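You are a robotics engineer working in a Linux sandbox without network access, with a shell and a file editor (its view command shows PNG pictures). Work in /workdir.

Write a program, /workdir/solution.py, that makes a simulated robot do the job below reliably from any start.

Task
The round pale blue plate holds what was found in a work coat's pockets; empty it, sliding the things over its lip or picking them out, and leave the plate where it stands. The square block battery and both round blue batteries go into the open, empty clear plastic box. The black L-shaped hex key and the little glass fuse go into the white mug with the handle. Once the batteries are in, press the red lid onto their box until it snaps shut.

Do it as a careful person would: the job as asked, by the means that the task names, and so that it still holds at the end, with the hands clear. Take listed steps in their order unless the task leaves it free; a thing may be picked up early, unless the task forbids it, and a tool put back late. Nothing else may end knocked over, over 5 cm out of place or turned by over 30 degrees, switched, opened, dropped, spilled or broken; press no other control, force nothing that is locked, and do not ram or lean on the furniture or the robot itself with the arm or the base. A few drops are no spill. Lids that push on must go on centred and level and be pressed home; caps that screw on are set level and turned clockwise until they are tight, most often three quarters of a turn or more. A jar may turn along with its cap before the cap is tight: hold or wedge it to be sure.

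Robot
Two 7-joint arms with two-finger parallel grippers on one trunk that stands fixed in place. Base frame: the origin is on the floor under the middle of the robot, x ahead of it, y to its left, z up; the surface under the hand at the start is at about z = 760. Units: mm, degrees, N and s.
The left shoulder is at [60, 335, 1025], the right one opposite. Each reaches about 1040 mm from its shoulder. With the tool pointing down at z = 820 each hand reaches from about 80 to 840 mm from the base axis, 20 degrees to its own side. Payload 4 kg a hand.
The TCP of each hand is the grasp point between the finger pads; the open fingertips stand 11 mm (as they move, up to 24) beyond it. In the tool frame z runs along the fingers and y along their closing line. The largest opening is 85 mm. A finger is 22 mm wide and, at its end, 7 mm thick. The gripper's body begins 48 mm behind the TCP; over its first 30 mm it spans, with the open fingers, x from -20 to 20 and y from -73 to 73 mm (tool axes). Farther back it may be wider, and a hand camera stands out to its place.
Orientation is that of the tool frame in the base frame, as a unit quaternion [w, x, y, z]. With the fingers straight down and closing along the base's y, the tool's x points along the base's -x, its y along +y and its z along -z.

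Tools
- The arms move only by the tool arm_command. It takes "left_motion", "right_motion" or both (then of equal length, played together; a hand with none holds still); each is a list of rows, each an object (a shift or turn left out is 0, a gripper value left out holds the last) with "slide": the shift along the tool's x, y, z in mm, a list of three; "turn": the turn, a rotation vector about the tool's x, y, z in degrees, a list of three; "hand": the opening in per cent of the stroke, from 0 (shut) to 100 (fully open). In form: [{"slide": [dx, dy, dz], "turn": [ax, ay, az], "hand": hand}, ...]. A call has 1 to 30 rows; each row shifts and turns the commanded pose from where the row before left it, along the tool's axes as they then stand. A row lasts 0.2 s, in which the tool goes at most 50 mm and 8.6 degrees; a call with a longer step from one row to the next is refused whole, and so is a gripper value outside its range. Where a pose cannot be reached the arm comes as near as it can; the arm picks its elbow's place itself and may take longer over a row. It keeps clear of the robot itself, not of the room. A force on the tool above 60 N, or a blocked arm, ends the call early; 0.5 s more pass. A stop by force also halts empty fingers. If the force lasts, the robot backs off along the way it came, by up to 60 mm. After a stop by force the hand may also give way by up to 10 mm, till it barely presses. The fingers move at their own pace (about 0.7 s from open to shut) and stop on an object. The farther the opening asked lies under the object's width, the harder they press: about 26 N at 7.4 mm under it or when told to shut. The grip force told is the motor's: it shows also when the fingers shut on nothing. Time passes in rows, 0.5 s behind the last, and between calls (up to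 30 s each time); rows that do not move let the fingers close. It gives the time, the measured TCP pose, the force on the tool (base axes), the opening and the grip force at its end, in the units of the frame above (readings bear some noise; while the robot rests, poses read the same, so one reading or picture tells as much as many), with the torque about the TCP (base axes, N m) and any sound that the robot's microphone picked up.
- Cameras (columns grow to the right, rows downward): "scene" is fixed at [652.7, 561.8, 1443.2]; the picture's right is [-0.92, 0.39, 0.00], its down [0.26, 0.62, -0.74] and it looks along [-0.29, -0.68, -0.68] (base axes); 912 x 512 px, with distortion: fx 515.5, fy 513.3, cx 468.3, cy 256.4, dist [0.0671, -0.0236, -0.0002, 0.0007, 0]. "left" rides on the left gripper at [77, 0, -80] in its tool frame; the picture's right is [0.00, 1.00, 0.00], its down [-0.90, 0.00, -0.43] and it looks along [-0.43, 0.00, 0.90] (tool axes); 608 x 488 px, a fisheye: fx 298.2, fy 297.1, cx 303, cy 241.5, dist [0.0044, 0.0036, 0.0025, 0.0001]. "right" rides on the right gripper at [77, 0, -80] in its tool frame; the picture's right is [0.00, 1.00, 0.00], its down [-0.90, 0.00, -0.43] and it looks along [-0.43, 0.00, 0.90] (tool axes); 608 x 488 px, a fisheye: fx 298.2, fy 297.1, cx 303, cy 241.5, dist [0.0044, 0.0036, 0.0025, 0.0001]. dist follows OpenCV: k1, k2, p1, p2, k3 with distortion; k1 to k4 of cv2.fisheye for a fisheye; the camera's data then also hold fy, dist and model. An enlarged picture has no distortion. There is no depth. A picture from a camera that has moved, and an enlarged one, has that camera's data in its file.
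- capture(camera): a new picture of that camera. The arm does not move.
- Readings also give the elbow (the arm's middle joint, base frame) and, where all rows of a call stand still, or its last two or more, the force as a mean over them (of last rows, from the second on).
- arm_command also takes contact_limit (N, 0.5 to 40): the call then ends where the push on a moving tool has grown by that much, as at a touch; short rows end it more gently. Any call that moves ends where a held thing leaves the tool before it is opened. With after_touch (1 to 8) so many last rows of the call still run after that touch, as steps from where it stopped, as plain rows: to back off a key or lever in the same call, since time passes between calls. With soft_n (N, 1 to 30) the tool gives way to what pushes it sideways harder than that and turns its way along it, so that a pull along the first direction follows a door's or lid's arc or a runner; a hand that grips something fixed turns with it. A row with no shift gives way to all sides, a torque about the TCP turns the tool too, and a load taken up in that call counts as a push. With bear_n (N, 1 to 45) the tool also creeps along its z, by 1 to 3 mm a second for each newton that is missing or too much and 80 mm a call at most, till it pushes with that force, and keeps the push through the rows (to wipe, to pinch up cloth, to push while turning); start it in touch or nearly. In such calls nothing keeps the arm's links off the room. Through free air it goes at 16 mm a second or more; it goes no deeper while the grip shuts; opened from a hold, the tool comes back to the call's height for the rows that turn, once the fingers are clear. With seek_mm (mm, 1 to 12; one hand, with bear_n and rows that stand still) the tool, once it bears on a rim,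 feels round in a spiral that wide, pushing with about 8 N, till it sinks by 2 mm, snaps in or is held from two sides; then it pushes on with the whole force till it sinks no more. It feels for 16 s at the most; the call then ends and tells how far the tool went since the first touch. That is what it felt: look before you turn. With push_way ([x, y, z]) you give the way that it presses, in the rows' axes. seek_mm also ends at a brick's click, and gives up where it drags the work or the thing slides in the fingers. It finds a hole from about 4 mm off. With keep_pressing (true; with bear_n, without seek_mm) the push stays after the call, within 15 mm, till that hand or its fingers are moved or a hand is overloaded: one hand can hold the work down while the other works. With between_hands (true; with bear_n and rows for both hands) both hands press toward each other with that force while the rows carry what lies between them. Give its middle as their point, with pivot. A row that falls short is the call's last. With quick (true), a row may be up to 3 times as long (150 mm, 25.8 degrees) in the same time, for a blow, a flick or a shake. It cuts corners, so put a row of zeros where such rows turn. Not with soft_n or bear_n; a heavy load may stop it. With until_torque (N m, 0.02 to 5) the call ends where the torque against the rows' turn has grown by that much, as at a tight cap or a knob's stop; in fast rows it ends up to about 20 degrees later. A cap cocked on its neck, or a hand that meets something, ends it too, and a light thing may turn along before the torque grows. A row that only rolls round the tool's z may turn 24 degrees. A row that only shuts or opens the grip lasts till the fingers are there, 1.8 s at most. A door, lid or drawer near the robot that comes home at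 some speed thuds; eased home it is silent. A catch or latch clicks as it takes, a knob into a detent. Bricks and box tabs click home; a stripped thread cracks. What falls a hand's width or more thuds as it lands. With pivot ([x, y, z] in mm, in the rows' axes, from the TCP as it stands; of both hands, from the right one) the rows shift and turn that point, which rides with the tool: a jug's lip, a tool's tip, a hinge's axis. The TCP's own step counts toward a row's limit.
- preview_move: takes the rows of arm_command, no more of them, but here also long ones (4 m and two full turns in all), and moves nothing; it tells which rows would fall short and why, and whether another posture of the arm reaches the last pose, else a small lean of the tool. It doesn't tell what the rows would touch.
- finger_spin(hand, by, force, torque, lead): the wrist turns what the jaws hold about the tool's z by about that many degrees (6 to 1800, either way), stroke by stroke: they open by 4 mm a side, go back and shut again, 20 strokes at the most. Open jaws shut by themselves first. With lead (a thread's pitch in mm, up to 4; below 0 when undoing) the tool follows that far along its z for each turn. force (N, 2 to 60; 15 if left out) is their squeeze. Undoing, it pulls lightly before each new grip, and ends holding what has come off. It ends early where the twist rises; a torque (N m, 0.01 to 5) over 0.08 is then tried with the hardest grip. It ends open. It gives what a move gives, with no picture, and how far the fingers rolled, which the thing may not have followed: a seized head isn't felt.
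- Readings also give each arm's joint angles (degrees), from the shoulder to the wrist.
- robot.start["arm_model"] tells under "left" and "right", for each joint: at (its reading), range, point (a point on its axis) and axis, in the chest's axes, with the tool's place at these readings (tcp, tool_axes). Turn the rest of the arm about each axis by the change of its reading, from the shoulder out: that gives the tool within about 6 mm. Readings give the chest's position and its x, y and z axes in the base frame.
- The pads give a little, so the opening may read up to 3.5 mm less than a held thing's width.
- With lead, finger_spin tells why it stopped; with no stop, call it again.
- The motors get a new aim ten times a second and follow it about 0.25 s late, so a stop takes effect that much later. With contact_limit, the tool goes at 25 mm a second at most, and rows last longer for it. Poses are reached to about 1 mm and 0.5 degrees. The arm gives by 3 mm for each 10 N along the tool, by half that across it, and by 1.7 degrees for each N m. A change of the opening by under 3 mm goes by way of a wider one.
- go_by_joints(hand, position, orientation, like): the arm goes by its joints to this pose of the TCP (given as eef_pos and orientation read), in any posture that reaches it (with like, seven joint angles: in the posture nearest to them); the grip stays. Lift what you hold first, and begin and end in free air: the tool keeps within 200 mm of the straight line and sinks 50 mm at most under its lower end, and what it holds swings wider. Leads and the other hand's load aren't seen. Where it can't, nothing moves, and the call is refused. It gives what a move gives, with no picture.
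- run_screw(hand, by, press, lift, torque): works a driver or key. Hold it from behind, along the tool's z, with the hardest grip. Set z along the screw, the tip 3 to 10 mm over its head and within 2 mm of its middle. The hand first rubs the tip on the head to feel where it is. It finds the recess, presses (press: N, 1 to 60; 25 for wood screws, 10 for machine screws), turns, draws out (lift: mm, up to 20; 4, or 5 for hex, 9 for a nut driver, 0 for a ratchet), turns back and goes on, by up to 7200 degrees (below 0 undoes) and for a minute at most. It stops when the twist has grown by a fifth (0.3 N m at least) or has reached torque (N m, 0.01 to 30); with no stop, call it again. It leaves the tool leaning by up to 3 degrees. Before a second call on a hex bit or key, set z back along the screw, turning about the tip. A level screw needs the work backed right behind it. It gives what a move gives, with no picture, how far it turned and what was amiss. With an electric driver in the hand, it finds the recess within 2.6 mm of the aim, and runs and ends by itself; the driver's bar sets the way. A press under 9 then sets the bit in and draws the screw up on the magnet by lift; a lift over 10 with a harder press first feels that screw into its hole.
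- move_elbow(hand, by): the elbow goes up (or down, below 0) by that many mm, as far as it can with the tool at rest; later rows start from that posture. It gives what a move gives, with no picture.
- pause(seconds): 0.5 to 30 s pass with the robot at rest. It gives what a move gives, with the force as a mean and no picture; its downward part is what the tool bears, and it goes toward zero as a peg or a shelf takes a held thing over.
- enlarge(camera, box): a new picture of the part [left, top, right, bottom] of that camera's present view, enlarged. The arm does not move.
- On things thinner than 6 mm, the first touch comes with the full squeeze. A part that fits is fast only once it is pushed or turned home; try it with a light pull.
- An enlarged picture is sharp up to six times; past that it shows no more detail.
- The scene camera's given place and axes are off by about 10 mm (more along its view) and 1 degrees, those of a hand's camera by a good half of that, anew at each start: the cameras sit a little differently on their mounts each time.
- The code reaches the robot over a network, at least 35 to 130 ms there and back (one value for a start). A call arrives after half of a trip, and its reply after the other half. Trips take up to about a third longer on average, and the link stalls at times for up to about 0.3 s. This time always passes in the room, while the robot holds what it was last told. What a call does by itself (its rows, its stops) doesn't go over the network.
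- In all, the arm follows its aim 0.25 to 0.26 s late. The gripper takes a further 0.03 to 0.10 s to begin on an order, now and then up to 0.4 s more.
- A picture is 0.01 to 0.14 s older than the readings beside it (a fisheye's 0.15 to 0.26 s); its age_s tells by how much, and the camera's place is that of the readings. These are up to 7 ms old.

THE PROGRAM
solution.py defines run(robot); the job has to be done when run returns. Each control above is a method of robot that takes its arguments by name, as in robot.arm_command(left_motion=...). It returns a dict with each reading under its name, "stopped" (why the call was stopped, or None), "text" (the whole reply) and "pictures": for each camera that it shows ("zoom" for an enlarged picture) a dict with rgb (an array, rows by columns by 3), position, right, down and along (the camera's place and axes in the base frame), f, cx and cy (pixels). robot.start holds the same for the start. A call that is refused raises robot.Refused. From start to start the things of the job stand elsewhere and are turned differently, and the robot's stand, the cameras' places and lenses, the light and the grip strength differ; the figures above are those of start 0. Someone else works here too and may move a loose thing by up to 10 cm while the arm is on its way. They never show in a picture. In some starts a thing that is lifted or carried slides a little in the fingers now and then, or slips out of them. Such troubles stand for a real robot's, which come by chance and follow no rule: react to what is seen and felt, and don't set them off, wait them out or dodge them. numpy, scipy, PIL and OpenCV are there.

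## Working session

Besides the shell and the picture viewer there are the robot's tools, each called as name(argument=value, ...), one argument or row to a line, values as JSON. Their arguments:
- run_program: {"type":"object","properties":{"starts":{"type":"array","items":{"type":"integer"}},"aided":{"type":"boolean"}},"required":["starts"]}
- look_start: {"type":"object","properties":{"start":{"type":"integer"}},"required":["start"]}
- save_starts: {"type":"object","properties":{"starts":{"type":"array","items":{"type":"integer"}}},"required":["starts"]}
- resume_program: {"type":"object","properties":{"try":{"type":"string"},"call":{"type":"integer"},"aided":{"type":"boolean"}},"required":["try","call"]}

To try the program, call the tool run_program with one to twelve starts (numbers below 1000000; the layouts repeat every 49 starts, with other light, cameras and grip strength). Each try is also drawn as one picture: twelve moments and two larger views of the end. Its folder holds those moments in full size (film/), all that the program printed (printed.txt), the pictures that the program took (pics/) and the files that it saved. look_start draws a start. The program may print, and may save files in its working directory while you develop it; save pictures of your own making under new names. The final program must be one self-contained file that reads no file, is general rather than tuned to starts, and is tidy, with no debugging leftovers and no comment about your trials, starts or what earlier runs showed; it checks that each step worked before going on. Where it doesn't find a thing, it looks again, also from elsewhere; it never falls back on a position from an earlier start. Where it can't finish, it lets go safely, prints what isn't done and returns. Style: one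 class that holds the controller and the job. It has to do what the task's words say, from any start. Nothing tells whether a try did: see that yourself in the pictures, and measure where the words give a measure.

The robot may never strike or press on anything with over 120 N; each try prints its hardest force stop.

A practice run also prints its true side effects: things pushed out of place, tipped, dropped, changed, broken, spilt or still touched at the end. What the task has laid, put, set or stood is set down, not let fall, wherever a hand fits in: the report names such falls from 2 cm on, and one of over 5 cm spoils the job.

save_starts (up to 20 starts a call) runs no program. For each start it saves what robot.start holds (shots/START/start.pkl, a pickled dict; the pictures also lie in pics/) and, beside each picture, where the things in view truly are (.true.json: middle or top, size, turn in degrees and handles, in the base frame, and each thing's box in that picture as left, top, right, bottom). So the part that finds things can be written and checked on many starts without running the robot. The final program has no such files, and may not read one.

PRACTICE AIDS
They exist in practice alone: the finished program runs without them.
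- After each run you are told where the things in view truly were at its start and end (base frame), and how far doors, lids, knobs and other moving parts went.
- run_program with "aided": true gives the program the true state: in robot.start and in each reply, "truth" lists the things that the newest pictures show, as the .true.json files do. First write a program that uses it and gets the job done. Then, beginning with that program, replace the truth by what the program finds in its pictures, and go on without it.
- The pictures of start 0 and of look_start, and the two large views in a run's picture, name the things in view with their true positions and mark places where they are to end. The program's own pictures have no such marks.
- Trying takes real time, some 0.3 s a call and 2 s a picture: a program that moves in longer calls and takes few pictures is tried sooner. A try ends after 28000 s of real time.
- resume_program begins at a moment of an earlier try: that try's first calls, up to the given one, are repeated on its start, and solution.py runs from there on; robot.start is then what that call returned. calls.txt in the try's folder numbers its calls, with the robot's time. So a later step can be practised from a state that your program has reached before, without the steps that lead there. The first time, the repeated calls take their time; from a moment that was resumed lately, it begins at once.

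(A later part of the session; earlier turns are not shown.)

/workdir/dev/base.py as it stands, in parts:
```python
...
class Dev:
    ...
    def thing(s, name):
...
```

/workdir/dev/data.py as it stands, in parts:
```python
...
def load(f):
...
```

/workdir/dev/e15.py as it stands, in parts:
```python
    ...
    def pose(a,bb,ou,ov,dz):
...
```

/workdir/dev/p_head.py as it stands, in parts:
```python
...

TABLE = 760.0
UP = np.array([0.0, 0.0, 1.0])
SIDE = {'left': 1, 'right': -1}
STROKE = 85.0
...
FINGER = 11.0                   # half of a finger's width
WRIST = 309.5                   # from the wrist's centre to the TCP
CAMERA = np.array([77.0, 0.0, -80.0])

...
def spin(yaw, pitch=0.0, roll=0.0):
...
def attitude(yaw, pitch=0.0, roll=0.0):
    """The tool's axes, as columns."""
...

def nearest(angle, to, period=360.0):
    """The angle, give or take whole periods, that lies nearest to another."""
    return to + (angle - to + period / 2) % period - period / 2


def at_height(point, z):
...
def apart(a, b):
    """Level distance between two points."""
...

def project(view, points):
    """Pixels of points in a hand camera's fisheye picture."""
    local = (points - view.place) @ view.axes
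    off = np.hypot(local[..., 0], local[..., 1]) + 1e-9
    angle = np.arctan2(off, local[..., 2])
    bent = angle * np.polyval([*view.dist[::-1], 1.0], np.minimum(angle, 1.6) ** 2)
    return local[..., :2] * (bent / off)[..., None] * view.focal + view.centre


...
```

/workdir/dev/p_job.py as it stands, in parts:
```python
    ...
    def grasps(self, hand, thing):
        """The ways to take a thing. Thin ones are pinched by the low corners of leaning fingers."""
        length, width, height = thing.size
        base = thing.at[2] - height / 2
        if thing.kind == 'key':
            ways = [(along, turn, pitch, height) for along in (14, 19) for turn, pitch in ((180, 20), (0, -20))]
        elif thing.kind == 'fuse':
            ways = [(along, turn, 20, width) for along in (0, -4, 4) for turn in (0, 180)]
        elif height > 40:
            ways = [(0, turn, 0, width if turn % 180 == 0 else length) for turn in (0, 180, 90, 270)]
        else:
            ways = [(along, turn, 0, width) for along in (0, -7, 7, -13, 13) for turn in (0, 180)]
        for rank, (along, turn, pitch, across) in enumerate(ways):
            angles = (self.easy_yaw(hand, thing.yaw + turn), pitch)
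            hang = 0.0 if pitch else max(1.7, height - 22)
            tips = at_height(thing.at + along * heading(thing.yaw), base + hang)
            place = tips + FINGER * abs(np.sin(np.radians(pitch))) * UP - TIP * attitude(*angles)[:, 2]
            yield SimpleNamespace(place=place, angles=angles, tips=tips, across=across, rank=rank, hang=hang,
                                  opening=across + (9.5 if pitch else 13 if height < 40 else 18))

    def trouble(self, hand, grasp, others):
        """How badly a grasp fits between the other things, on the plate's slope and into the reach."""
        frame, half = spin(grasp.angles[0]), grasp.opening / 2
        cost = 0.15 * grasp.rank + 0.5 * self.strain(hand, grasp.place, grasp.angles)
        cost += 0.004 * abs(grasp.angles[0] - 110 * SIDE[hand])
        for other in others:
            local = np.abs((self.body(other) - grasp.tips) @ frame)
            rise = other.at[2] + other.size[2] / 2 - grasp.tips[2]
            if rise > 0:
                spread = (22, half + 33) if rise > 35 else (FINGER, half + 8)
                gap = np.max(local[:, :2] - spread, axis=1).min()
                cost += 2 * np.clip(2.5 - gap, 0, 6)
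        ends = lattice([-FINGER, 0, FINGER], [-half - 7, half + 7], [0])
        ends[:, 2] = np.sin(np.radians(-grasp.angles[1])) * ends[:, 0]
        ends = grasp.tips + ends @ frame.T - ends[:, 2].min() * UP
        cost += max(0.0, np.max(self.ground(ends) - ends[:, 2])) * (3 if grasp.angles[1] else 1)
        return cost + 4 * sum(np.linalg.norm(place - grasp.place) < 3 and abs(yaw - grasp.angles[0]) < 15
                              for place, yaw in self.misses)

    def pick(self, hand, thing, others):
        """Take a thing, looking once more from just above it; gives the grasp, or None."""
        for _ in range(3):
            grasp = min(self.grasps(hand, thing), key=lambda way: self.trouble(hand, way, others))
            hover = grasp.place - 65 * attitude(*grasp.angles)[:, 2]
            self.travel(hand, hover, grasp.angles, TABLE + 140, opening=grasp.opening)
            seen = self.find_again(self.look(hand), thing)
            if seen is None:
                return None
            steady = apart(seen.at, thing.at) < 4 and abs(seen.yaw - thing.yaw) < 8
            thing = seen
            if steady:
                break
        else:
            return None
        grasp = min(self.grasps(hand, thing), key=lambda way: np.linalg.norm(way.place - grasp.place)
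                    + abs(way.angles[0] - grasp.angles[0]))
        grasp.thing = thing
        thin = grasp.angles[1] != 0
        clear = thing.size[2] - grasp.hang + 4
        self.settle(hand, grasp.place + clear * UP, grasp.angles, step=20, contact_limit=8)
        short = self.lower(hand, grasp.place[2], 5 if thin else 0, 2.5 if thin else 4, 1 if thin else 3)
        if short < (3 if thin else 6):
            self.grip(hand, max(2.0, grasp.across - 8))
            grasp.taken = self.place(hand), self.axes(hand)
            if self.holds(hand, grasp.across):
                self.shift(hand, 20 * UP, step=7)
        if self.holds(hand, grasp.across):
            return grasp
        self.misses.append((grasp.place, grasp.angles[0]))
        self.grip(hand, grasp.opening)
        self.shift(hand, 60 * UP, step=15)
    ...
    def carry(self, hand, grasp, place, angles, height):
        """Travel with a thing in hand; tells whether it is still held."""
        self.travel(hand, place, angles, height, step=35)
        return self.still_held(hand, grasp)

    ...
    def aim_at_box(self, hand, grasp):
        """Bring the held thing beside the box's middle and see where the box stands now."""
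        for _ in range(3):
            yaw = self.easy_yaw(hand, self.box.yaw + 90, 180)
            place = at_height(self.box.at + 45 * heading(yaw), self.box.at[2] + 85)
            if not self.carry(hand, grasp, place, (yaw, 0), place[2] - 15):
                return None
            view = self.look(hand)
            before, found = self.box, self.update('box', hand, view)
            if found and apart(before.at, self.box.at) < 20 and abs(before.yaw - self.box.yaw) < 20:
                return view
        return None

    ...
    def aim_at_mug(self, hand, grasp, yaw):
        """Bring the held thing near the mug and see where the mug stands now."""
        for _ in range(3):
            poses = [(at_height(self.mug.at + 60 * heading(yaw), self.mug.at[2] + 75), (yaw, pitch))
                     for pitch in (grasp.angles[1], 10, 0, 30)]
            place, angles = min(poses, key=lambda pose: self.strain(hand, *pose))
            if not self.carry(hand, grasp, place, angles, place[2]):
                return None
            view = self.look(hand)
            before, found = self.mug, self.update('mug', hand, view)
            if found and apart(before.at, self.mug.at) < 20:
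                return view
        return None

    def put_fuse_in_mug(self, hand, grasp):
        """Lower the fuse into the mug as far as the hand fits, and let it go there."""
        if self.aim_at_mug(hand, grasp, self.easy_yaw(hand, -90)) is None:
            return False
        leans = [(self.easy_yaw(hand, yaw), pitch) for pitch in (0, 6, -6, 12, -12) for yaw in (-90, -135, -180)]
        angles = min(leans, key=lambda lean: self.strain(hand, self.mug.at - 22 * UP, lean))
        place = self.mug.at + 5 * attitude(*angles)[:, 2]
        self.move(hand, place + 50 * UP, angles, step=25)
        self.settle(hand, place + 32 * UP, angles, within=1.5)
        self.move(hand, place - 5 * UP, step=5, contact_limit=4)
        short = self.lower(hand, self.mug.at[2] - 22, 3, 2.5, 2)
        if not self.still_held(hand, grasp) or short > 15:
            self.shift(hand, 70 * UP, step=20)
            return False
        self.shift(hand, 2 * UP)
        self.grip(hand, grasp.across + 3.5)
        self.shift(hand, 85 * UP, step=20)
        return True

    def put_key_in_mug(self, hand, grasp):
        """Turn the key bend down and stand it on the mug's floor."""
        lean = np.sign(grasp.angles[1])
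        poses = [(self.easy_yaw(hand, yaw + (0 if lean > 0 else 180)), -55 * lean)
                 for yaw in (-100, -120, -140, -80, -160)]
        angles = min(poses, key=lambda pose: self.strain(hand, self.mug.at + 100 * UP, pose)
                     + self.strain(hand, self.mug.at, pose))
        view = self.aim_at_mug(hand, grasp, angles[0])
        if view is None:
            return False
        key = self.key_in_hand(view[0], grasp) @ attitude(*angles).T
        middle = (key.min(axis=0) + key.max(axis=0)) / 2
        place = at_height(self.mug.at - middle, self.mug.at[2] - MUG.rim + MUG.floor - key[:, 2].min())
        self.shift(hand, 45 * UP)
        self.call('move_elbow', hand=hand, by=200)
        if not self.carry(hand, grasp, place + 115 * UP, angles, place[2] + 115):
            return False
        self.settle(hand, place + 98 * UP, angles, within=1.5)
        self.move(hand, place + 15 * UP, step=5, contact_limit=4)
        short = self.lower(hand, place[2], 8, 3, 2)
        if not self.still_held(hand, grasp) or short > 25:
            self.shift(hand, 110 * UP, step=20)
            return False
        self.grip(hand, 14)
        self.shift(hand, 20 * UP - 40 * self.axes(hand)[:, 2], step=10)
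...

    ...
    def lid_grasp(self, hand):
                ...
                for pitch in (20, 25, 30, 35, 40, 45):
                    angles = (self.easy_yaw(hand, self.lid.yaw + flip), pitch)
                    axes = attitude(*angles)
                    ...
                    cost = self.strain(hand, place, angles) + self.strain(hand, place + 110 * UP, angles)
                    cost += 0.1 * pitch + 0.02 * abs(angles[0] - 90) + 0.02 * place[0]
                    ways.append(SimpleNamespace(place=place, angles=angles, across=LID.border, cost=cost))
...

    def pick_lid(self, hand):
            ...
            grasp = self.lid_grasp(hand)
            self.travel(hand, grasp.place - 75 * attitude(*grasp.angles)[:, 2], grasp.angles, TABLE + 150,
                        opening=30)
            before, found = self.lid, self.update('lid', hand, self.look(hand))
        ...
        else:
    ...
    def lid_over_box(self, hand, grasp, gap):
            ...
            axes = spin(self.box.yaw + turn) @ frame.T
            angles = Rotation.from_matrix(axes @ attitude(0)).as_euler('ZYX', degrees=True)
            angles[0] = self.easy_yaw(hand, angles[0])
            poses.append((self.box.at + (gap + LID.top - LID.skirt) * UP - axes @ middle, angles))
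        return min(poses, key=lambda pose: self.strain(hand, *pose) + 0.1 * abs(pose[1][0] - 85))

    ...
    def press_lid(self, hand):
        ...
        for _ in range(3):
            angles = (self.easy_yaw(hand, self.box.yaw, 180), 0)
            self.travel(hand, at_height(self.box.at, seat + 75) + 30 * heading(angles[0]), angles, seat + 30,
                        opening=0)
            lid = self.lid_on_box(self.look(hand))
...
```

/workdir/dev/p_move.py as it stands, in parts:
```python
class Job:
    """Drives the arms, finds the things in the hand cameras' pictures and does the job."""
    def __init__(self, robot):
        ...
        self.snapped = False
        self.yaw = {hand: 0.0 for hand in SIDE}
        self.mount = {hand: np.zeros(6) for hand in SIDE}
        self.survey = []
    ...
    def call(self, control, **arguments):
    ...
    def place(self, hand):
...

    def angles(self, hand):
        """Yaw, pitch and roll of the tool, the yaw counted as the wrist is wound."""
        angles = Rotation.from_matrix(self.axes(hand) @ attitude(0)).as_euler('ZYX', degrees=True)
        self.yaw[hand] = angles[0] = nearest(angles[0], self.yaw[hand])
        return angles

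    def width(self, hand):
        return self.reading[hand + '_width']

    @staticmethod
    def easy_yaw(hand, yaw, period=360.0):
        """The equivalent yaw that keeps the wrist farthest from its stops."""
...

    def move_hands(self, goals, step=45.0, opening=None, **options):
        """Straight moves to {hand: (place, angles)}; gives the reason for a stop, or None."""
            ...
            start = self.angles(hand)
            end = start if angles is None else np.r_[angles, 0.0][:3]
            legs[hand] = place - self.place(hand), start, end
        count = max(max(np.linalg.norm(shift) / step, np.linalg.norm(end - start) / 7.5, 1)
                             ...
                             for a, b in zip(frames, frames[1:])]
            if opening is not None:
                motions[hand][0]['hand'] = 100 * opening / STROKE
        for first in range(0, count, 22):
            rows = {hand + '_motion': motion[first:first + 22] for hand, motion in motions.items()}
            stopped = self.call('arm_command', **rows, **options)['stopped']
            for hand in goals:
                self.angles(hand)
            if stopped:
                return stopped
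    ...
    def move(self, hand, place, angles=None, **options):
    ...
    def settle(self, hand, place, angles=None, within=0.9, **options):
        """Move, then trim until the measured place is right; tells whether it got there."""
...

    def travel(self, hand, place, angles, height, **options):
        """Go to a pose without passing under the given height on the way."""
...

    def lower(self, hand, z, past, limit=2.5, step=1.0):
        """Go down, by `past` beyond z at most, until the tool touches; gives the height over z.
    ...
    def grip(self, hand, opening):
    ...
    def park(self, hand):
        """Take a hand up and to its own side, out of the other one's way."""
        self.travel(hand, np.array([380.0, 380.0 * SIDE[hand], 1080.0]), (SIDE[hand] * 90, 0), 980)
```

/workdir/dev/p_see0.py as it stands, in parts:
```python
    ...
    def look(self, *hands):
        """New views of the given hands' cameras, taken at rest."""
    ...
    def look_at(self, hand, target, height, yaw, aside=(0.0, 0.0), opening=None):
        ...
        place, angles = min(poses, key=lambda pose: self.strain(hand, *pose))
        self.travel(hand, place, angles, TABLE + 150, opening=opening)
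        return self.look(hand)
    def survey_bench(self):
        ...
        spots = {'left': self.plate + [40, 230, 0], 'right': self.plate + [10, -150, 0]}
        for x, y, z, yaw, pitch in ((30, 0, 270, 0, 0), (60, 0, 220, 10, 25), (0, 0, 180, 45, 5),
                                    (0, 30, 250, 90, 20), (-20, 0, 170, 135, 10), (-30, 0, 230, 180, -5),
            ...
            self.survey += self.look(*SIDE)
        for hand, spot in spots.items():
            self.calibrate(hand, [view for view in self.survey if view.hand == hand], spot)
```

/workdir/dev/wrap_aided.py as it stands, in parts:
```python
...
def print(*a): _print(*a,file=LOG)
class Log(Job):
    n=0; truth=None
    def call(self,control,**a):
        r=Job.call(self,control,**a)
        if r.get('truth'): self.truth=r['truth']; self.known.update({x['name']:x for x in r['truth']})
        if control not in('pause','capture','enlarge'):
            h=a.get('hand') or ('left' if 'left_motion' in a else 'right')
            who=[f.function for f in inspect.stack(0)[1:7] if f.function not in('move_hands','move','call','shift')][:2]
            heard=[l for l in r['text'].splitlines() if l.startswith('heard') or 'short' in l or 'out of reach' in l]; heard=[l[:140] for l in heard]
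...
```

```bash
cd /workdir && cat > dev/kin.py <<'E'
import numpy as np,re,glob,pickle
from scipy.spatial.transform import Rotation
exec(open('/workdir/dev/p_head.py').read())
np.set_printoptions(precision=0,suppress=True,linewidth=200)
def posture(hand,place,angles):
    side,axes=SIDE[hand],attitude(*angles)
    reach=place-WRIST*axes[:,2]-[60,335*side,1025]
    span=np.clip(np.linalg.norm(reach),110,734)
    bearing=np.degrees(np.arctan2(reach[1],reach[0]))
    upper,fore=420.8,314.3
    tilt=np.degrees(np.arctan2(np.hypot(*reach[:2]),reach[2])-np.arccos((upper**2+span**2-fore**2)/(2*upper*span)))
    elbow=np.degrees(np.arccos((span**2-upper**2-fore**2)/(2*upper*fore)))
    a,b,c=Rotation.from_matrix(spin(bearing,tilt+elbow).T@axes@spin(180)).as_euler('ZYZ',degrees=True)
    if abs(a)>90: a,b,c=nearest(a,0,180),-b,nearest(c+180,0)
    return np.array([-side*bearing,tilt,0,elbow,side*a,b,side*c])
def fk(hand,j):
    s=SIDE[hand]; R=spin(-s*j[0],j[1]); p=np.array([60,335*s,1025.])+420.8*R[:,2]
    R=R@spin(s*j[2],j[3]); p=p+314.3*R[:,2]; R=R@spin(s*j[4],j[5])@spin(s*j[6]+180); return p+WRIST*R[:,2],R
if __name__=='__main__':
  for s in range(0,39,1):
    d=pickle.load(open(f'shots/{s}/start.pkl','rb'))
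    o=[]
    for h in SIDE:
        j=np.array(d[h+'_joint angles']); n=posture(h,np.array(d[h+'_eef_pos']),(0,0))
        if abs(j-n).max()>90 or d[h+'_orientation']!=[0,0,1,0]: o+=[h,np.array(d[h+'_eef_pos']),d[h+'_orientation'],j,n]
    if o: print(s,*o)
  for f in sorted(glob.glob('runs/025*/log.txt')):
    k=0
    for l in open(f):
        m=re.match(r'\s*[\d.]+ (l|r) (\S+)\s+\[(.*?)\] \[(.*?)\].*J \[(.*?)\]',l)
        if not m or 'travel' not in m[2]: continue
        h={'l':'left','r':'right'}[m[1]]; p,a,j=(np.array(m[i].split(),float) for i in (3,4,5))
        n=posture(h,p,a); dev=abs(j-n)[[0,2]].max()
        if dev>40 and p[2]>890 and k<3:
            P=np.array([fk(h,j+(n-j)*t)[0] for t in np.linspace(0,1,11)]); k+=1
            print(f[9:17],m[2],p,a,j,n,'dev',(P-p).min(0),(P-p).max(0))
E
python3 dev/kin.py
```

```text
4 left [ 385.  252. 1116.] [0.0, 0.0, 1.0, 0.0] [-50.  28. -98.  89.  28.  94. 133.] [ 14.   3.   0.  91.   0.  86. 166.] right [ 454.  -75. 1122.] [0.0, 0.001, 1.0, 0.0] [ 24.  23. -15.  65.   6.  93. 142.] [ 33.  22.   0.  65.  -0.  93. 147.]
5 right [ 447. -108. 1127.] [0.001, 0.0, 1.0, 0.0] [ 15.  20. -23.  69.   8.  93. 144.] [ 30.  19.   0.  69.  -0.  92. 150.]
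7 left [ 481.  254. 1074.] [0.001, 0.0, 1.0, 0.0] [-17.  20. -40.  81.  13.  83. 158.] [ 11.  16.   0.  82.   0.  82. 169.]
9 left [ 494.  226. 1066.] [0.0, 0.0, 1.0, -0.001] [ -6.  21. -28.  79.  10.  82. 158.] [ 14.  19.   0.  80.   0.  81. 166.]
22 left [ 430.  333. 1127.] [0.001, 0.0, 1.0, 0.0] [118. -23.  92.  85.  23.  94. 156.] [  0.   8.   0.  83.   0.  89. 180.]
23 left [ 377.  264. 1145.] [0.0, 0.0, 1.0, 0.0] [ -49.   33. -107.   86.   33.  103.  127.] [ 13.   1.   0.  87.   0.  92. 167.]
25 left [ 429.  166. 1088.] [0.001, 0.0, 1.0, -0.001] [-19.  23. -64.  83.  21.  86. 136.] [ 25.  13.   0.  84.   0.  83. 155.]
26 right [ 448. -105. 1114.] [0.001, 0.0, 1.0, 0.0] [ 18.  20. -19.  71.   6.  90. 144.] [ 31.  19.   0.  71.  -0.  90. 149.]
27 left [ 416.  197. 1117.] [0.001, 0.0, 1.0, -0.001] [-30.  24. -77.  82.  23.  92. 136.] [ 21.   9.   0.  83.   0.  87. 159.]
29 right [ 428. -168. 1078.] [0.001, 0.0, 1.0, 0.001] [-12.  18. -49.  85.  14.  83. 143.] [ 24.  13.   0.  86.  -0.  81. 156.]
31 left [ 467.  278. 1067.] [0.001, 0.0, 1.0, 0.0] [135. -39.  87.  88.  39.  93. 134.] [  8.  14.   0.  86.   0.  80. 172.]
32 left [ 449.  307. 1094.] [0.001, 0.0, 1.0, 0.0] [130. -43.  76.  88.  43. 102. 131.] [  4.  11.   0.  86.   0.  84. 176.]
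start107 travel<look_at [345.  78. 911.] [90. 20. -0.] [150. -33. 103. 124.  30.  36.  26.] [ 28.  15.   0. 122. -30.  37.  85.] dev [ 0. -0. -3.] [ 17.  32. 112.]
start107 travel<look_at [351.  77. 910.] [90. 20. -0.] [150. -34. 104. 123.  30.  36.  27.] [ 28.  16.   0. 121. -30.  37.  85.] dev [-0.  0. -3.] [ 21.  35. 120.]
start107 travel<look_at [394.  -0. 907.] [90. 20.  0.] [168. -39. 113. 109.  33.  41.  22.] [ 35.  24.   0. 108. -26.  39.  75.] dev [-1. -0.  0.] [ 29.  43. 208.]
start120 travel<look_at [397. 125. 910.] [90. 20.  0.] [-24.  29. -56. 115.  10.  38.  55.] [ 17.  18.   0. 117. -29.  42.  94.] dev [ -9.   0. -21.] [18.  8.  0.]
start120 travel<look_at [397. 128. 911.] [90. 20.  0.] [-26.  29. -57. 116.  10.  38.  57.] [ 17.  18.   0. 117. -29.  43.  95.] dev [-10.  -0. -23.] [14. 11. -0.]
start120 travel<look_at [442.  52. 910.] [90. 20.  0.] [ -9.  35. -49. 103.  13.  41.  48.] [ 25.  26.   0. 105. -27.  44.  83.] dev [ -7.   0. -22.] [18.  8.  0.]
start133 travel<look_at [397.  77. 912.] [90. 20.  0.] [-11.  27. -47. 112.   5.  37.  54.] [ 24.  20.   0. 114. -28.  41.  86.] dev [ -3.   0. -14.] [20.  8.  2.]
start133 travel<look_at [398.  78. 908.] [90. 20. -0.] [-12.  28. -48. 113.   5.  35.  55.] [ 24.  20.   0. 114. -29.  41.  87.] dev [ -3.  -1. -16.] [18.  7.  1.]
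start133 travel<look_at [444.   2. 909.] [90. 20.  0.] [  2.  35. -41.  99.   9.  41.  47.] [ 31.  28.   0. 100. -25.  44.  76.] dev [ -3.   0. -17.] [16. 11.  0.]
start57/ travel<pick [286. -86. 900.] [-180.   20.   -0.] [101.  12.  44. 132.  17.  28. -72.] [ 64.  11.   0. 131.  34.  34. -92.] dev [-2. -5. -2.] [ 0. -0.  6.]
start57/ travel<carry [ 365. -340.  932.] [-100.   20.    0.] [ 98. -49.  80. 124.  37.  59.  45.] [-21.  11.   0. 123. -25.  53. 117.] dev [-32. -35.  -3.] [ 0.  0. 99.]
start57/ travel<carry [ 390. -278.  974.] [-100.  -48.    0.] [175. -52. 109.  99.  52. 117.  -1.] [37. 32.  0. 97. 30. 90. 31.] dev [-41. -64. -10.] [ 10.  12. 203.]
start59/ travel<pick [286. -34. 900.] [-180.   20.   -0.] [121.  30.  75. 125. -24.  34. -32.] [ 68.  16.   0. 123.  31.  38. -93.] dev [-13. -38. -28.] [ 6. -0. 10.]
start59/ travel<carry [311. -36. 930.] [-180.   20.    0.] [119.  27.  77. 121. -20.  39. -32.] [ 64.  14.   0. 119.  28.  42. -84.] dev [-13. -33. -30.] [ 1. -0.  7.]
start59/ travel<carry [ 295. -314.  929.] [-100.   20.    0.] [148.  -1. 176. 134. -24.  53. 124.] [-21.   2.   0. 134. -26.  51. 118.] dev [-10. -27.   0.] [-0.  0.  6.]
start69/ travel<look_at [384. 225. 960.] [60. 10. -0.] [  59.   68.  121.  112.  -56.  117. -175.] [ 10.  13.   0. 110. -11.  61. 115.] dev [-79.  -0. -49.] [ 0. 56. 13.]
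start69/ travel<look_at [383. 224. 958.] [60. 10. -1.] [  59.   68.  121.  112.  -56.  117. -175.] [ 10.  12.   0. 111. -11.  60. 116.] dev [-78.   0. -50.] [-0. 57. 14.]
start69/ travel<look_at [383. 223. 957.] [60. 10. -1.] [  59.   68.  120.  112.  -56.  117. -175.] [ 10.  12.   0. 111. -11.  59. 116.] dev [-79.  -0. -50.] [-0. 56. 12.]
start76/ travel<pick [336. -85. 900.] [-180.   20.   -0.] [101.  19.  59. 128.  -5.  27. -41.] [ 56.  14.   0. 126.  32.  32. -82.] dev [ -8. -19. -11.] [ 2. -0.  8.]
start76/ travel<carry [359. -85. 930.] [-180.   20.   -0.] [ 99.  16.  59. 123.  -1.  33. -41.] [ 52.  12.   0. 121.  27.  37. -72.] dev [ -6. -15. -10.] [ 0. -0.  7.]
start82/ travel<carry [395. 292. 911.] [180.   0.   0.] [ 42.  17.  45. 119. -16.  49.  12.] [  7.  14.   0. 118.   0.  48.  -7.] dev [-6.  0. -4.] [ 0. 11.  4.]
start82/ travel<look_at [426. 285. 909.] [180.   0.   0.] [ 39.  21.  42. 114. -18.  51.  13.] [  8.  18.   0. 113.  -0.  49.  -8.] dev [-9.  0. -5.] [-0.  8.  4.]
start82/ travel<carry [396. 290. 910.] [180.   0.  -0.] [ 55.  23.  64. 119. -26.  53.  23.] [  8.  15.   0. 118.   0.  47.  -8.] dev [-17.   0. -13.] [ 0. 11.  6.]
```

```bash
cd /workdir && cp -r dev dev_old1 && python3 - <<'E'
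s=open('dev/p_head.py').read()
s=s.replace("""WRIST = 309.5                   # from the wrist's centre to the TCP
""","""SHOULDER = np.array([60.0, 335.0, 1025.0])
UPPER_ARM, FOREARM, WRIST = 420.8, 314.3, 309.5
EASY_JOINTS = np.array([165, 118, 165, 138, 165, 108, 160])
""")
s=s.replace('''def project(view, points):''','''def posture(hand, place, angles):
    """Joint angles for a tool pose with the elbow at its highest, and the span up to the wrist."""
    side, axes = SIDE[hand], attitude(*angles)
    reach = place - WRIST * axes[:, 2] - SHOULDER * [1, side, 1]
    span = np.linalg.norm(reach)
    cosines = [(span ** 2 + UPPER_ARM ** 2 - FOREARM ** 2) / (2 * UPPER_ARM * span),
               (span ** 2 - UPPER_ARM ** 2 - FOREARM ** 2) / (2 * UPPER_ARM * FOREARM)]
    rise, elbow = np.degrees(np.arccos(np.clip(cosines, -1, 1)))
    bearing = np.degrees(np.arctan2(reach[1], reach[0]))
    lean = np.degrees(np.arccos(reach[2] / span)) - rise
    wrist = spin(bearing, lean + elbow).T @ axes @ spin(180)
    twist, bend, roll = Rotation.from_matrix(wrist).as_euler('ZYZ', degrees=True)
    if abs(twist) > 90:
        twist, bend, roll = nearest(twist, 0, 180), -bend, nearest(roll + 180, 0)
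    return np.array([-side * bearing, lean, 0, elbow, side * twist, bend, side * roll]), span


def strain(hand, place, angles):
    """By how far a pose lies outside the arm's comfortable reach."""
    joints, span = posture(hand, place, angles)
    return max(0.0, span - 720) + 3 * np.maximum(0, np.abs(joints) - EASY_JOINTS).sum()


def project(view, points):''')
open('dev/p_head.py','w').write(s)

s=open('dev/p_move.py').read()
s=s.replace("        self.yaw = {hand: 0.0 for hand in SIDE}\n","")
a=s.index("    def angles(self"); b=s.index("    def width(")
s=s[:a]+'''    def angles(self, hand):
        return angles_of(self.axes(hand))

'''+s[b:]
a=s.index("    @staticmethod\n    def easy_yaw"); b=s.index("    def move_hands")
s=s[:a]+s[b:]
s=s.replace("""            end = start if angles is None else np.r_[angles, 0.0][:3]
""","""            end = start if angles is None else nearest(np.r_[angles, 0.0][:3], start)
""").replace("""            for hand in goals:
                self.angles(hand)
""","")
s=s.replace("step=45.0, opening=None, **options","step=45.0, **options").replace("""            if opening is not None:
                motions[hand][0]['hand'] = 100 * opening / STROKE
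""","")
a=s.index("    def travel("); b=s.index("    def lower(")
s=s[:a]+'''    def swing(self, hand, place, angles):
        """Go through free air into the elbow-up posture, so that no joint winds up to its stop."""
        x, y, z, w = Rotation.from_matrix(attitude(*angles)).as_quat()
        try:
            return self.call('go_by_joints', hand=hand, position=place.tolist(), orientation=[w, x, y, z],
                             like=np.clip(posture(hand, place, angles)[0], -170, 170).tolist())['stopped']
        except self.robot.Refused:
            return self.move(hand, place, angles, step=35)

    def travel(self, hand, place, angles, height=CLEAR, opening=None):
        """Go to a pose by way of a height that clears the bench; tells whether it got there."""
        here = self.place(hand)
        far = apart(here, place) > 25 or abs(nearest(angles[0] - self.angles(hand)[0], 0)) > 20
        if far and here[2] < height - 10 and self.move(hand, at_height(here, height), step=30):
            return False
        if opening is not None and abs(self.width(hand) - opening) > 1.5:
            self.grip(hand, opening)
        if far and self.swing(hand, at_height(place, max(height, place[2])), angles):
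            return False
        if (not far or place[2] < height) and self.move(hand, place, angles, step=30):
            return False
        return np.linalg.norm(place - self.place(hand)) < 12

'''+s[b:]
s=s.replace("np.array([380.0, 380.0 * SIDE[hand], 1080.0]), (SIDE[hand] * 90, 0), 980)","np.array([400.0, 380.0 * SIDE[hand], 1050.0]), (SIDE[hand] * 90, 0), CLEAR + 50)")
open('dev/p_move.py','w').write(s)

s=open('dev/p_head.py').read()
s=s.replace("TABLE = 760.0\n","TABLE = 760.0\nCLEAR = TABLE + 155             # the TCP's height on its ways over the bench\n")
s=s.replace('''def nearest(''','''def angles_of(axes):
    """Yaw, pitch and roll of the tool's axes."""
    return Rotation.from_matrix(axes @ attitude(0)).as_euler('ZYX', degrees=True)


def easy_yaw(hand, yaw):
    """The yaw or its opposite, whichever keeps the wrist farther from its stops."""
    return nearest(yaw, SIDE[hand] * 115, 180)


def nearest(''')
open('dev/p_head.py','w').write(s)

s=open('dev/p_see0.py').read()
s=s.replace("self.strain(","strain(").replace("self.travel(hand, place, angles, TABLE + 150, opening=opening)","self.travel(hand, place, angles, opening=opening)")
a=s.index("        for x, y, z, yaw, pitch in"); b=s.index("        for hand, spot in spots.items():\n            self.calibrate")
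s=s[:a]+'''        for x, y, z, yaw, pitch in ((0, 30, 250, 90, 20), (0, 0, 180, 45, 5), (30, 0, 220, 15, 20),
                                    (30, 0, 270, 10, 0), (0, 0, 200, 100, -8), (-20, 0, 170, 135, 10),
                                    (-30, 0, 230, 180, -5)):
            goals = {hand: (spot + [x, SIDE[hand] * y, z], (SIDE[hand] * yaw, pitch))
                     for hand, spot in spots.items()}
            if self.survey:
                self.move_hands(goals)
            else:
                for hand in sorted(SIDE, key=lambda hand: SIDE[hand] * self.place(hand)[1]):
                    self.travel(hand, *goals[hand])
            self.survey += self.look(*SIDE)
'''+s[b:]
open('dev/p_see0.py','w').write(s)

import re
s=open('dev/p_job.py').read()
s=s.replace("self.strain(","strain(")
s=s.replace("angles = (self.easy_yaw(hand, thing.yaw + turn), pitch)","angles = (thing.yaw + turn, pitch)")
s=s.replace("abs(grasp.angles[0] - 110 * SIDE[hand])","abs(nearest(grasp.angles[0] - 110 * SIDE[hand], 0))")
s=s.replace("abs(yaw - grasp.angles[0]) < 15","abs(nearest(yaw - grasp.angles[0], 0)) < 15")
s=s.replace("+ abs(way.angles[0] - grasp.angles[0]))","+ abs(nearest(way.angles[0] - grasp.angles[0], 0)))")
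s=s.replace("self.travel(hand, hover, grasp.angles, TABLE + 140, opening=grasp.opening)","self.travel(hand, hover, grasp.angles, opening=grasp.opening)")
s=s.replace("self.grip(hand, max(2.0, grasp.across - 8))","self.grip(hand, grasp.across - (4.5 if thing.kind == 'fuse' else 9))")
s=s.replace("self.travel(hand, place, angles, height, step=35)","self.travel(hand, place, angles, max(height, CLEAR))")
s=s.replace("self.easy_yaw(hand, self.box.yaw + 90, 180)","easy_yaw(hand, self.box.yaw + 90)").replace("self.easy_yaw(hand, self.box.yaw, 180)","easy_yaw(hand, self.box.yaw)")
s=s.replace("self.easy_yaw(hand, -90))","-90)").replace("(self.easy_yaw(hand, yaw), pitch)","(yaw, pitch)")
s=s.replace("(self.easy_yaw(hand, yaw + (0 if lean > 0 else 180)), -55 * lean)","(yaw + (0 if lean > 0 else 180), -55 * lean)")
s=s.replace("        self.call('move_elbow', hand=hand, by=200)\n","")
s=s.replace("""        if not self.carry(hand, grasp, place + 115 * UP, angles, place[2] + 115):
            return False
""","""        if not self.carry(hand, grasp, place + 115 * UP, angles, place[2] + 115):
            return False
""")
s=s.replace("(self.easy_yaw(hand, self.lid.yaw + flip), pitch)","(self.lid.yaw + flip, pitch)").replace("0.02 * abs(angles[0] - 90)","0.02 * abs(nearest(angles[0] - 90, 0))")
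s=s.replace("grasp.angles, TABLE + 150,\n                        opening=30)","grasp.angles, opening=30)")
s=s.replace("""            angles = Rotation.from_matrix(axes @ attitude(0)).as_euler('ZYX', degrees=True)
            angles[0] = self.easy_yaw(hand, angles[0])
""","""            angles = angles_of(axes)
""").replace("0.1 * abs(pose[1][0] - 85)","0.1 * abs(nearest(pose[1][0] - 85, 0))")
s=s.replace("angles, seat + 30,\n                        opening=0)","angles, opening=0)")
s=s.replace("""        self.settle(hand, grasp.place + clear * UP, grasp.angles, step=20, contact_limit=8)
        short = self.lower(hand, grasp.place[2], 5 if thin else 0, 2.5 if thin else 4, 1 if thin else 3)
        if short < (3 if thin else 6):
""","""        if (self.settle(hand, grasp.place + clear * UP, grasp.angles, step=20, contact_limit=8)
                and self.lower(hand, grasp.place[2], *((5, 2.5, 1) if thin else (0, 4, 3))) < (3 if thin else 6)):
""")
assert 'self.easy_yaw' not in s
open('dev/p_job.py','w').write(s)
s=open('dev/wrap_aided.py').read()
s=s.replace("        r=Job.call(self,control,**a)\n","""        if control=='go_by_joints':
            h=a['hand']; j=np.array(self.reading[h+'_joint angles']); n=np.array(a['like']); P=np.array([fk(h,j+(n-j)*t) for t in np.linspace(0,1,11)])
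            print('   swing like',n.round(),'sink',(min(P[0,2],P[-1,2])-P[:,2].min()).round(),'off',np.linalg.norm(P-np.linspace(P[0],P[-1],11),axis=1).max().round())
        try: r=Job.call(self,control,**a)
        except self.robot.Refused as e: print('REFUSED',control,str(e)[:300]); raise
""").replace("class Log(Job):","""def fk(hand,j):
    s=SIDE[hand]; R=spin(-s*j[0],j[1]); p=np.array([60,335*s,1025.])+420.8*R[:,2]
    R=R@spin(s*j[2],j[3]); p=p+314.3*R[:,2]; R=R@spin(s*j[4],j[5])@spin(s*j[6]+180); return p+WRIST*R[:,2]
class Log(Job):""",1).replace("('move_hands','move','call','shift')","('move_hands','move','call','shift','travel')")
open('dev/wrap_aided.py','w').write(s)
E
cat dev/p_head.py dev/p_move.py dev/p_see0.py dev/p_job.py dev/wrap_aided.py > solution.py; python3 -c "import solution"; rm -f log.txt; python3 -m pyflakes solution.py 2>&1 | head
```

```text
python3.13: No module named pyflakes
```

save_starts(
  starts=[50,51,52,53,55,60,63,66,70,73,78,85,100,111,125,150,200,300,400,500],
)

```text
shots/50: start.pkl, pics/000_scene.true.json, pics/000_right.true.json, pics/000_left.true.json
shots/51: start.pkl, pics/000_scene.true.json, pics/000_right.true.json, pics/000_left.true.json
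shots/52: start.pkl, pics/000_scene.true.json, pics/000_right.true.json, pics/000_left.true.json
shots/53: start.pkl, pics/000_scene.true.json, pics/000_right.true.json, pics/000_left.true.json
shots/55: start.pkl, pics/000_scene.true.json, pics/000_right.true.json, pics/000_left.true.json
shots/60: start.pkl, pics/000_scene.true.json, pics/000_right.true.json, pics/000_left.true.json
shots/63: start.pkl, pics/000_scene.true.json, pics/000_right.true.json, pics/000_left.true.json
shots/66: start.pkl, pics/000_scene.true.json, pics/000_right.true.json, pics/000_left.true.json
shots/70: start.pkl, pics/000_scene.true.json, pics/000_right.true.json, pics/000_left.true.json
shots/73: start.pkl, pics/000_scene.true.json, pics/000_right.true.json, pics/000_left.true.json
shots/78: start.pkl, pics/000_scene.true.json, pics/000_right.true.json, pics/000_left.true.json
shots/85: start.pkl, pics/000_scene.true.json, pics/000_right.true.json, pics/000_left.true.json
shots/100: start.pkl, pics/000_scene.true.json, pics/000_right.true.json, pics/000_left.true.json
shots/111: start.pkl, pics/000_scene.true.json, pics/000_right.true.json, pics/000_left.true.json
shots/125: start.pkl, pics/000_scene.true.json, pics/000_right.true.json, pics/000_left.true.json
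shots/150: start.pkl, pics/000_scene.true.json, pics/000_right.true.json, pics/000_left.true.json
shots/200: start.pkl, pics/000_scene.true.json, pics/000_right.true.json, pics/000_left.true.json
shots/300: start.pkl, pics/000_scene.true.json, pics/000_right.true.json, pics/000_left.true.json
shots/400: start.pkl, pics/000_scene.true.json, pics/000_right.true.json, pics/000_left.true.json
shots/500: start.pkl, pics/000_scene.true.json, pics/000_right.true.json, pics/000_left.true.json
```

run_program(
  starts=[69,107],
  aided=true,
)

```text
start 69: the program ran to its end; ended at 347 s after 234 calls; force stops 0; side effects: none; picture: runs/027_start69/film.png
truly, at the start (base frame, mm): block battery middle [379.0, -53.0, 788.0], turned -90.0 degrees; food box middle [465.0, 287.0, 797.0], turned 91.0 degrees; aa battery middle [328.0, 8.0, 771.0], turned -94.0 degrees; aa battery middle [297.0, -32.0, 772.0], turned -88.0 degrees; glass fuse middle [389.0, 17.0, 767.0], turned -90.0 degrees; mug middle [384.0, -290.0, 807.0], turned 98.0 degrees; hex key middle [351.0, -20.0, 767.0], turned 0.0 degrees; lid middle [560.0, -100.0, 778.0], turned -90.0 degrees; plate middle [347.0, -18.0, 774.0], turned -90.0 degrees; extension lead coupler middle [482.0, 29.0, 768.0], turned -57.0 degrees; spudger middle [564.0, 362.0, 762.0], turned -81.0 degrees; flex bracket middle [336.0, 388.0, 770.0], turned -90.0 degrees; used cotton swab middle [409.0, 437.0, 765.0], turned -69.0 degrees; battery bracket middle [339.0, 421.0, 770.0], turned -90.0 degrees; tweezer leaf middle [290.0, 311.0, 767.0], turned to 3.2 degrees (shut 3.0, open 0.0); silicone repair mat middle [368.0, 428.0, 763.0], turned -90.0 degrees
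truly, at the end (base frame, mm): food box middle [465.0, 287.0, 796.0], turned 91.0 degrees; glass fuse middle [387.0, -318.0, 770.0], turned -95.0 degrees; mug middle [385.0, -290.0, 807.0], turned 97.0 degrees; hex key middle [382.0, -313.0, 811.0], turned 74.0 degrees; lid middle [465.0, 287.0, 826.0], turned -89.0 degrees; kitchen scale tare button middle [484.0, -345.0, 779.0], slid to -0.0 (shut 0.0, open 2.0); flex bracket middle [336.0, 388.0, 770.0], turned -90.0 degrees; battery bracket middle [339.0, 421.0, 770.0], turned -90.0 degrees; used cotton swab middle [409.0, 437.0, 765.0], turned -69.0 degrees; silicone repair mat middle [368.0, 428.0, 763.0], turned -90.0 degrees; opened phone middle [307.0, 397.0, 767.0], turned -90.0 degrees; sensor ribbon middle [311.0, 453.0, 775.0]; screen flex cable middle [294.0, 378.0, 770.0], turned -90.0 degrees; board flex cable middle [293.0, 399.0, 770.0], turned -90.0 degrees; syringe middle [423.0, 477.0, 771.0], turned -4.0 degrees; phone battery middle [295.0, 397.0, 768.0], turned -90.0 degrees
truly, parts that move: tweezer leaf turns from 3 (shut) to 0 (open) degrees: 3.2 at the start, 3.2 to 3.2 on the way, 3.2 at the end; kitchen scale tare button slides from 0 (shut) to 2 (open) mm: -0 at the start, -0 to -0 on the way, -0 at the end; screwdriver swivel cap turns from 0 (shut) to 360 (open) degrees: 0 at the start, 0 to 0 on the way, 0 at the end; syringe plunger slides from 0 (shut) to 42 (open) mm: -0 at the start, -0 to -0 on the way, -0 at the end

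start 107: the program ran to its end; ended at 337 s after 228 calls; force stops 0; side effects: none; picture: runs/027_start107/film.png
truly, at the start (base frame, mm): block battery middle [379.0, -53.0, 788.0], turned -90.0 degrees; food box middle [440.0, 290.0, 797.0], turned -90.0 degrees; aa battery middle [328.0, 6.0, 771.0], turned -94.0 degrees; aa battery middle [297.0, -32.0, 772.0], turned -88.0 degrees; glass fuse middle [389.0, 17.0, 767.0], turned -90.0 degrees; mug middle [360.0, -251.0, 807.0], turned -173.0 degrees; hex key middle [351.0, -20.0, 767.0], turned 0.0 degrees; spudger middle [564.0, 362.0, 762.0], turned -81.0 degrees; flex bracket middle [336.0, 388.0, 770.0], turned -90.0 degrees; used cotton swab middle [409.0, 437.0, 765.0], turned -69.0 degrees; battery bracket middle [339.0, 421.0, 770.0], turned -90.0 degrees; silicone repair mat middle [368.0, 428.0, 763.0], turned -90.0 degrees; tweezer leaf middle [290.0, 311.0, 767.0], turned to 3.2 degrees (shut 3.0, open 0.0); opened phone middle [307.0, 397.0, 767.0], turned -90.0 degrees; bent tweezers middle [295.0, 319.0, 763.0], turned 41.0 degrees; screen flex cable middle [294.0, 378.0, 770.0], turned -90.0 degrees
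truly, at the end (base frame, mm): food box middle [440.0, 290.0, 796.0], turned -90.0 degrees; glass fuse middle [399.0, -246.0, 770.0], turned -69.0 degrees; mug middle [361.0, -251.0, 807.0], turned -172.0 degrees; hex key middle [377.0, -257.0, 810.0], turned 86.0 degrees; lid middle [440.0, 290.0, 826.0], turned -90.0 degrees; kitchen scale tare button middle [484.0, -345.0, 779.0], slid to -0.0 (shut 0.0, open 2.0); flex bracket middle [336.0, 388.0, 770.0], turned -90.0 degrees; battery bracket middle [339.0, 421.0, 770.0], turned -90.0 degrees; used cotton swab middle [409.0, 437.0, 765.0], turned -69.0 degrees; silicone repair mat middle [368.0, 428.0, 763.0], turned -90.0 degrees; opened phone middle [307.0, 397.0, 767.0], turned -90.0 degrees; sensor ribbon middle [311.0, 453.0, 775.0]; screen flex cable middle [294.0, 378.0, 770.0], turned -90.0 degrees; board flex cable middle [293.0, 399.0, 770.0], turned -90.0 degrees; phone battery middle [295.0, 397.0, 768.0], turned -90.0 degrees; used cotton swab middle [370.0, 498.0, 765.0], turned 147.0 degrees
truly, parts that move: tweezer leaf turns from 3 (shut) to 0 (open) degrees: 3.2 at the start, 3.2 to 3.2 on the way, 3.2 at the end; kitchen scale tare button slides from 0 (shut) to 2 (open) mm: -0 at the start, -0 to -0 on the way, -0 at the end; screwdriver swivel cap turns from 0 (shut) to 360 (open) degrees: 0 at the start, 0 to 0 on the way, 0 at the end
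```

```bash
cd /workdir && grep -A1 "swing like\|REFUSED" runs/027_start69/log.txt | grep -v "^--" | cut -c1-170 | head -70; grep -c "out of reach" runs/027*/log.txt; grep "REFUSED" runs/027_start107/log.txt; grep -o "sink [0-9.]* off [0-9.]*" runs/027_start107/log.txt | tr '\n' ';'
```

```text
   swing like [  6.   3.   0. 115. -23.  62.  95.] sink 0.0 off 9.0
    3.1 r swing<survey_bench           [ 357.5 -198.1 1010.3] [-90.  20.   0.] w 85.1 g 0.0 Fz 0.4 J [  1   2  -3 114 -22  62  95] E 1446 
   swing like [ -2.   6.   0. 110. -22.  66. 102.] sink 0.0 off 22.0
   17.3 l swing<survey_bench           [ 387.3  242.3 1009.5] [90. 20. -0.] w 85.2 g 0.1 Fz 0.5 J [ -1   6   2 110 -22  65 103] E 1443 
   swing like [ -8.   5.   0. 100.  -0.  74.  98.] sink 0.0 off 20.0
   44.4 r swing<park                   [ 400.2 -380.3 1049.6] [-90.   0.  -0.] w 85.1 g 0.0 Fz -0.7 J [ -7   5   1 100   0  74  98] E 1444 
   swing like [ 28.  15.   0. 121. -29.  38.  84.] sink 0.0 off 14.0
   50.3 l swing<look_at                [347.4  77.7 914.8] [90. 20. -0.] w 85.2 g 0.1 Fz -0.9 J [ 26  14   0 121 -29  38  85] E 1431 
   swing like [ 34.  23.   0. 108. -26.  40.  74.] sink 0.0 off 3.0
   54.7 l swing<look_at                [392.7   2.  914.9] [90. 20.  0.] w 85.2 g 0.0 Fz 0.4 J [ 34  22   0 108 -26  41  75] E 1411 
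   swing like [ 51.  24.   0. 103.  -0.  54.  43.] sink 4.0 off 12.0
   61.2 l swing<pick                   [328.2   7.5 914.9] [86. -0. -0.] w 26.6 g 0.1 Fz -0.5 J [ 49  23  -1 103   0  53  43] E 1409 
   swing like [  8.  17.   0. 113.  -0.  50.  -9.] sink 0.0 off 29.0
   76.9 l swing<carry                  [420.3 286.3 915.2] [-179.   -0.   -0.] w 14.5 g 26.9 Fz 0.0 J [  7  17   0 113   0  50  -8] E 1427 
   swing like [ 28.  15.   0. 121. -29.  38.  84.] sink 3.0 off 16.0
   96.3 l swing<look_at                [347.4  77.3 915. ] [90. 20. -0.] w 85.2 g 0.1 Fz 0.2 J [ 27  14   0 121 -29  38  85] E 1433 
   swing like [ 34.  23.   0. 108. -26.  40.  74.] sink 0.0 off 3.0
  100.6 l swing<look_at                [392.7   1.7 914.8] [90. 20.  0.] w 85.2 g 0.0 Fz -0.6 J [ 33  22   0 108 -25  40  74] E 1413 
   swing like [ 56.  24.   0. 102.   0.  54.  32.] sink 4.0 off 12.0
  108.1 l swing<pick                   [296.2 -19.  915. ] [92.  0.  0.] w 26.8 g 0.0 Fz -0.3 J [ 54  23  -1 102   0  53  31] E 1411 
   swing like [  8.  17.   0. 113.  -0.  50.  -9.] sink 0.0 off 36.0
  123.4 l swing<carry                  [419.6 286.7 914.7] [-179.    0.    0.] w 14.2 g 32.2 Fz -0.4 J [  6  16   0 113   0  49  -7] E 1431 
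   swing like [ 28.  15.   0. 121. -29.  38.  84.] sink 3.0 off 20.0
  142.0 l swing<look_at                [347.3  77.2 915.1] [90. 20.  0.] w 85.2 g 0.1 Fz 0.2 J [ 26  14   0 121 -29  38  85] E 1431 
   swing like [51. 33.  0. 86.  0. 61. 39.] sink 0.0 off 1.0
  149.4 l swing<pick                   [379.8 -53.1 915.4] [90. -0. -0.] w 36.2 g 0.0 Fz -1.0 J [51 32  1 87 -1 60 40] E 1382 
   swing like [  8.  17.   0. 113.  -0.  50.  -9.] sink 0.0 off 40.0
  163.3 l swing<carry                  [419.8 286.3 915.4] [-179.   -0.   -0.] w 17.6 g 30.0 Fz -0.6 J [  7  16   0 113   0  50  -7] E 1425 
   swing like [ -8.   5.   0. 100.   0.  74.  98.] sink 0.0 off 6.0
  181.9 l swing<park                   [ 400.1  380.4 1050.3] [90.  0.  0.] w 25.7 g 0.1 Fz -0.5 J [-9  5  0 99  0 74 98] E 1443 
   swing like [ 22.  13.   0. 124. -30.  39.  91.] sink 0.0 off 36.0
  184.4 r swing<look_at                [ 347.1 -112.5  914.8] [-90.  20.   0.] w 85.1 g 0.0 Fz -0.1 J [ 22  12   1 124 -29  39  91] E 1433 
   swing like [ 30.  21.   0. 111. -27.  41.  80.] sink 0.0 off 4.0
  188.9 r swing<look_at                [392.6 -37.3 915.3] [-90.  20.   0.] w 85.1 g 0.0 Fz 0.8 J [ 29  20   0 111 -26  40  80] E 1417 
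   swing like [ 33.  22.   0. 110. -26.  40.  76.] sink 0.0 off 0.0
  194.4 r swing<pick                   [389.1 -12.9 914.7] [-90.  20.   0.] w 15.8 g 0.0 Fz -0.3 J [ 33  21   1 109 -27  40  77] E 1416 
   swing like [-23.  16.   0. 115. -22.  59. 126.] sink 4.0 off 52.0
  210.7 r swing<carry                  [ 386.1 -366.8  929.9] [-90.  20.   0.] w 6.7 g 35.3 Fz -0.4 J [-23  16   0 114 -21  58 126] E 1427 
   swing like [ 22.  13.   0. 124. -30.  39.  91.] sink 2.0 off 11.0
  226.2 r swing<look_at                [ 347.3 -112.5  915.1] [-90.  20.   0.] w 84.5 g 0.1 Fz 0.2 J [ 21  12   0 124 -30  39  91] E 1436 
   swing like [ 68.  15.   0. 122.  30.  40. -90.] sink 18.0 off 34.0
  240.5 r swing<pick                   [286.8 -35.4 915.2] [-180.   20.   -0.] w 14.4 g 0.0 Fz 0.5 J [ 68  13   1 122  28  39 -88] E 1432 
   swing like [-24.  13.   0. 120. -24.  55. 120.] sink 18.0 off 43.0
  264.1 r swing<carry                  [ 375.8 -366.3  930.6] [-100.   20.   -0.] w 5.4 g 33.7 Fz -0.3 J [-23  13   2 119 -23  55 120] E 1436 
   swing like [37. 36.  0. 96. 34. 93. 31.] sink 30.0 off 62.0
  271.8 r swing<carry                  [ 402.2 -297.6  974.9] [-100.  -55.   -0.] w 4.8 g 34.0 Fz -0.2 J [35 35  0 96 34 92 30] E 1366 
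   swing like [-23.  17.   0. 116. -22.  57. 126.] sink 6.0 off 58.0
  290.0 r swing<look_at                [ 386.6 -367.1  923.5] [-90.  20.   0.] w 85.3 g 0.1 Fz -0.9 J [-23  17   0 115 -22  57 127] E 1426 
   swing like [ 33.  40.   0.  78. -21.  53.  68.] sink 0.0 off 68.0
  296.3 l swing<pick_lid               [516.4 -73.3 914.5] [90. 20. -0.] w 30.2 g 0.0 Fz 0.2 J [ 31  39  -2  78 -19  52  67] E 1350 
   swing like [-14.  30.   0.  95. -22.  61. 115.] sink 2.0 off 54.0
  316.9 l swing<carry                  [516.  346.5 915.3] [91. 20.  0.] w 12.0 g 37.3 Fz -0.9 J [-15  30   0  94 -21  61 115] E 1388 
   swing like [  3.  20.   0. 104.  -0.  55.  86.] sink 0.0 off 8.0
  333.2 l swing<press_lid              [464.3 317.  929.9] [91. -0.  0.] w 0.1 g 26.4 Fz 0.5 J [  2  20   1 104   0  55  88] E 1419 
   swing like [ -8.   5.   0. 100.   0.  74.  98.] sink 0.0 off 7.0
  346.5 l swing<park                   [ 399.7  380.4 1050.6] [90.  0.  0.] w 0.1 g 26.2 Fz 0.5 J [-6  5  2 99  0 74 98] E 1443 
runs/027_start107/log.txt:0
runs/027_start69/log.txt:0
sink 0.0 off 7.0;sink 0.0 off 137.0;sink 0.0 off 21.0;sink 0.0 off 14.0;sink 0.0 off 3.0;sink 4.0 off 12.0;sink 0.0 off 30.0;sink 4.0 off 14.0;sink 0.0 off 3.0;sink 3.0 off 12.0;sink 0.0 off 37.0;sink 4.0 off 18.0;sink 1.0 off 1.0;sink 0.0 off 43.0;sink 0.0 off 5.0;sink 0.0 off 36.0;sink 0.0 off 4.0;sink 0.0 off 0.0;sink 2.0 off 41.0;sink 1.0 off 7.0;sink 18.0 off 34.0;sink 17.0 off 39.0;sink 26.0 off 54.0;sink 4.0 off 53.0;sink 0.0 off 6.0;sink 0.0 off 67.0;sink 2.0 off 60.0;sink 0.0 off 8.0;sink 0.0 off 6.0;
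```

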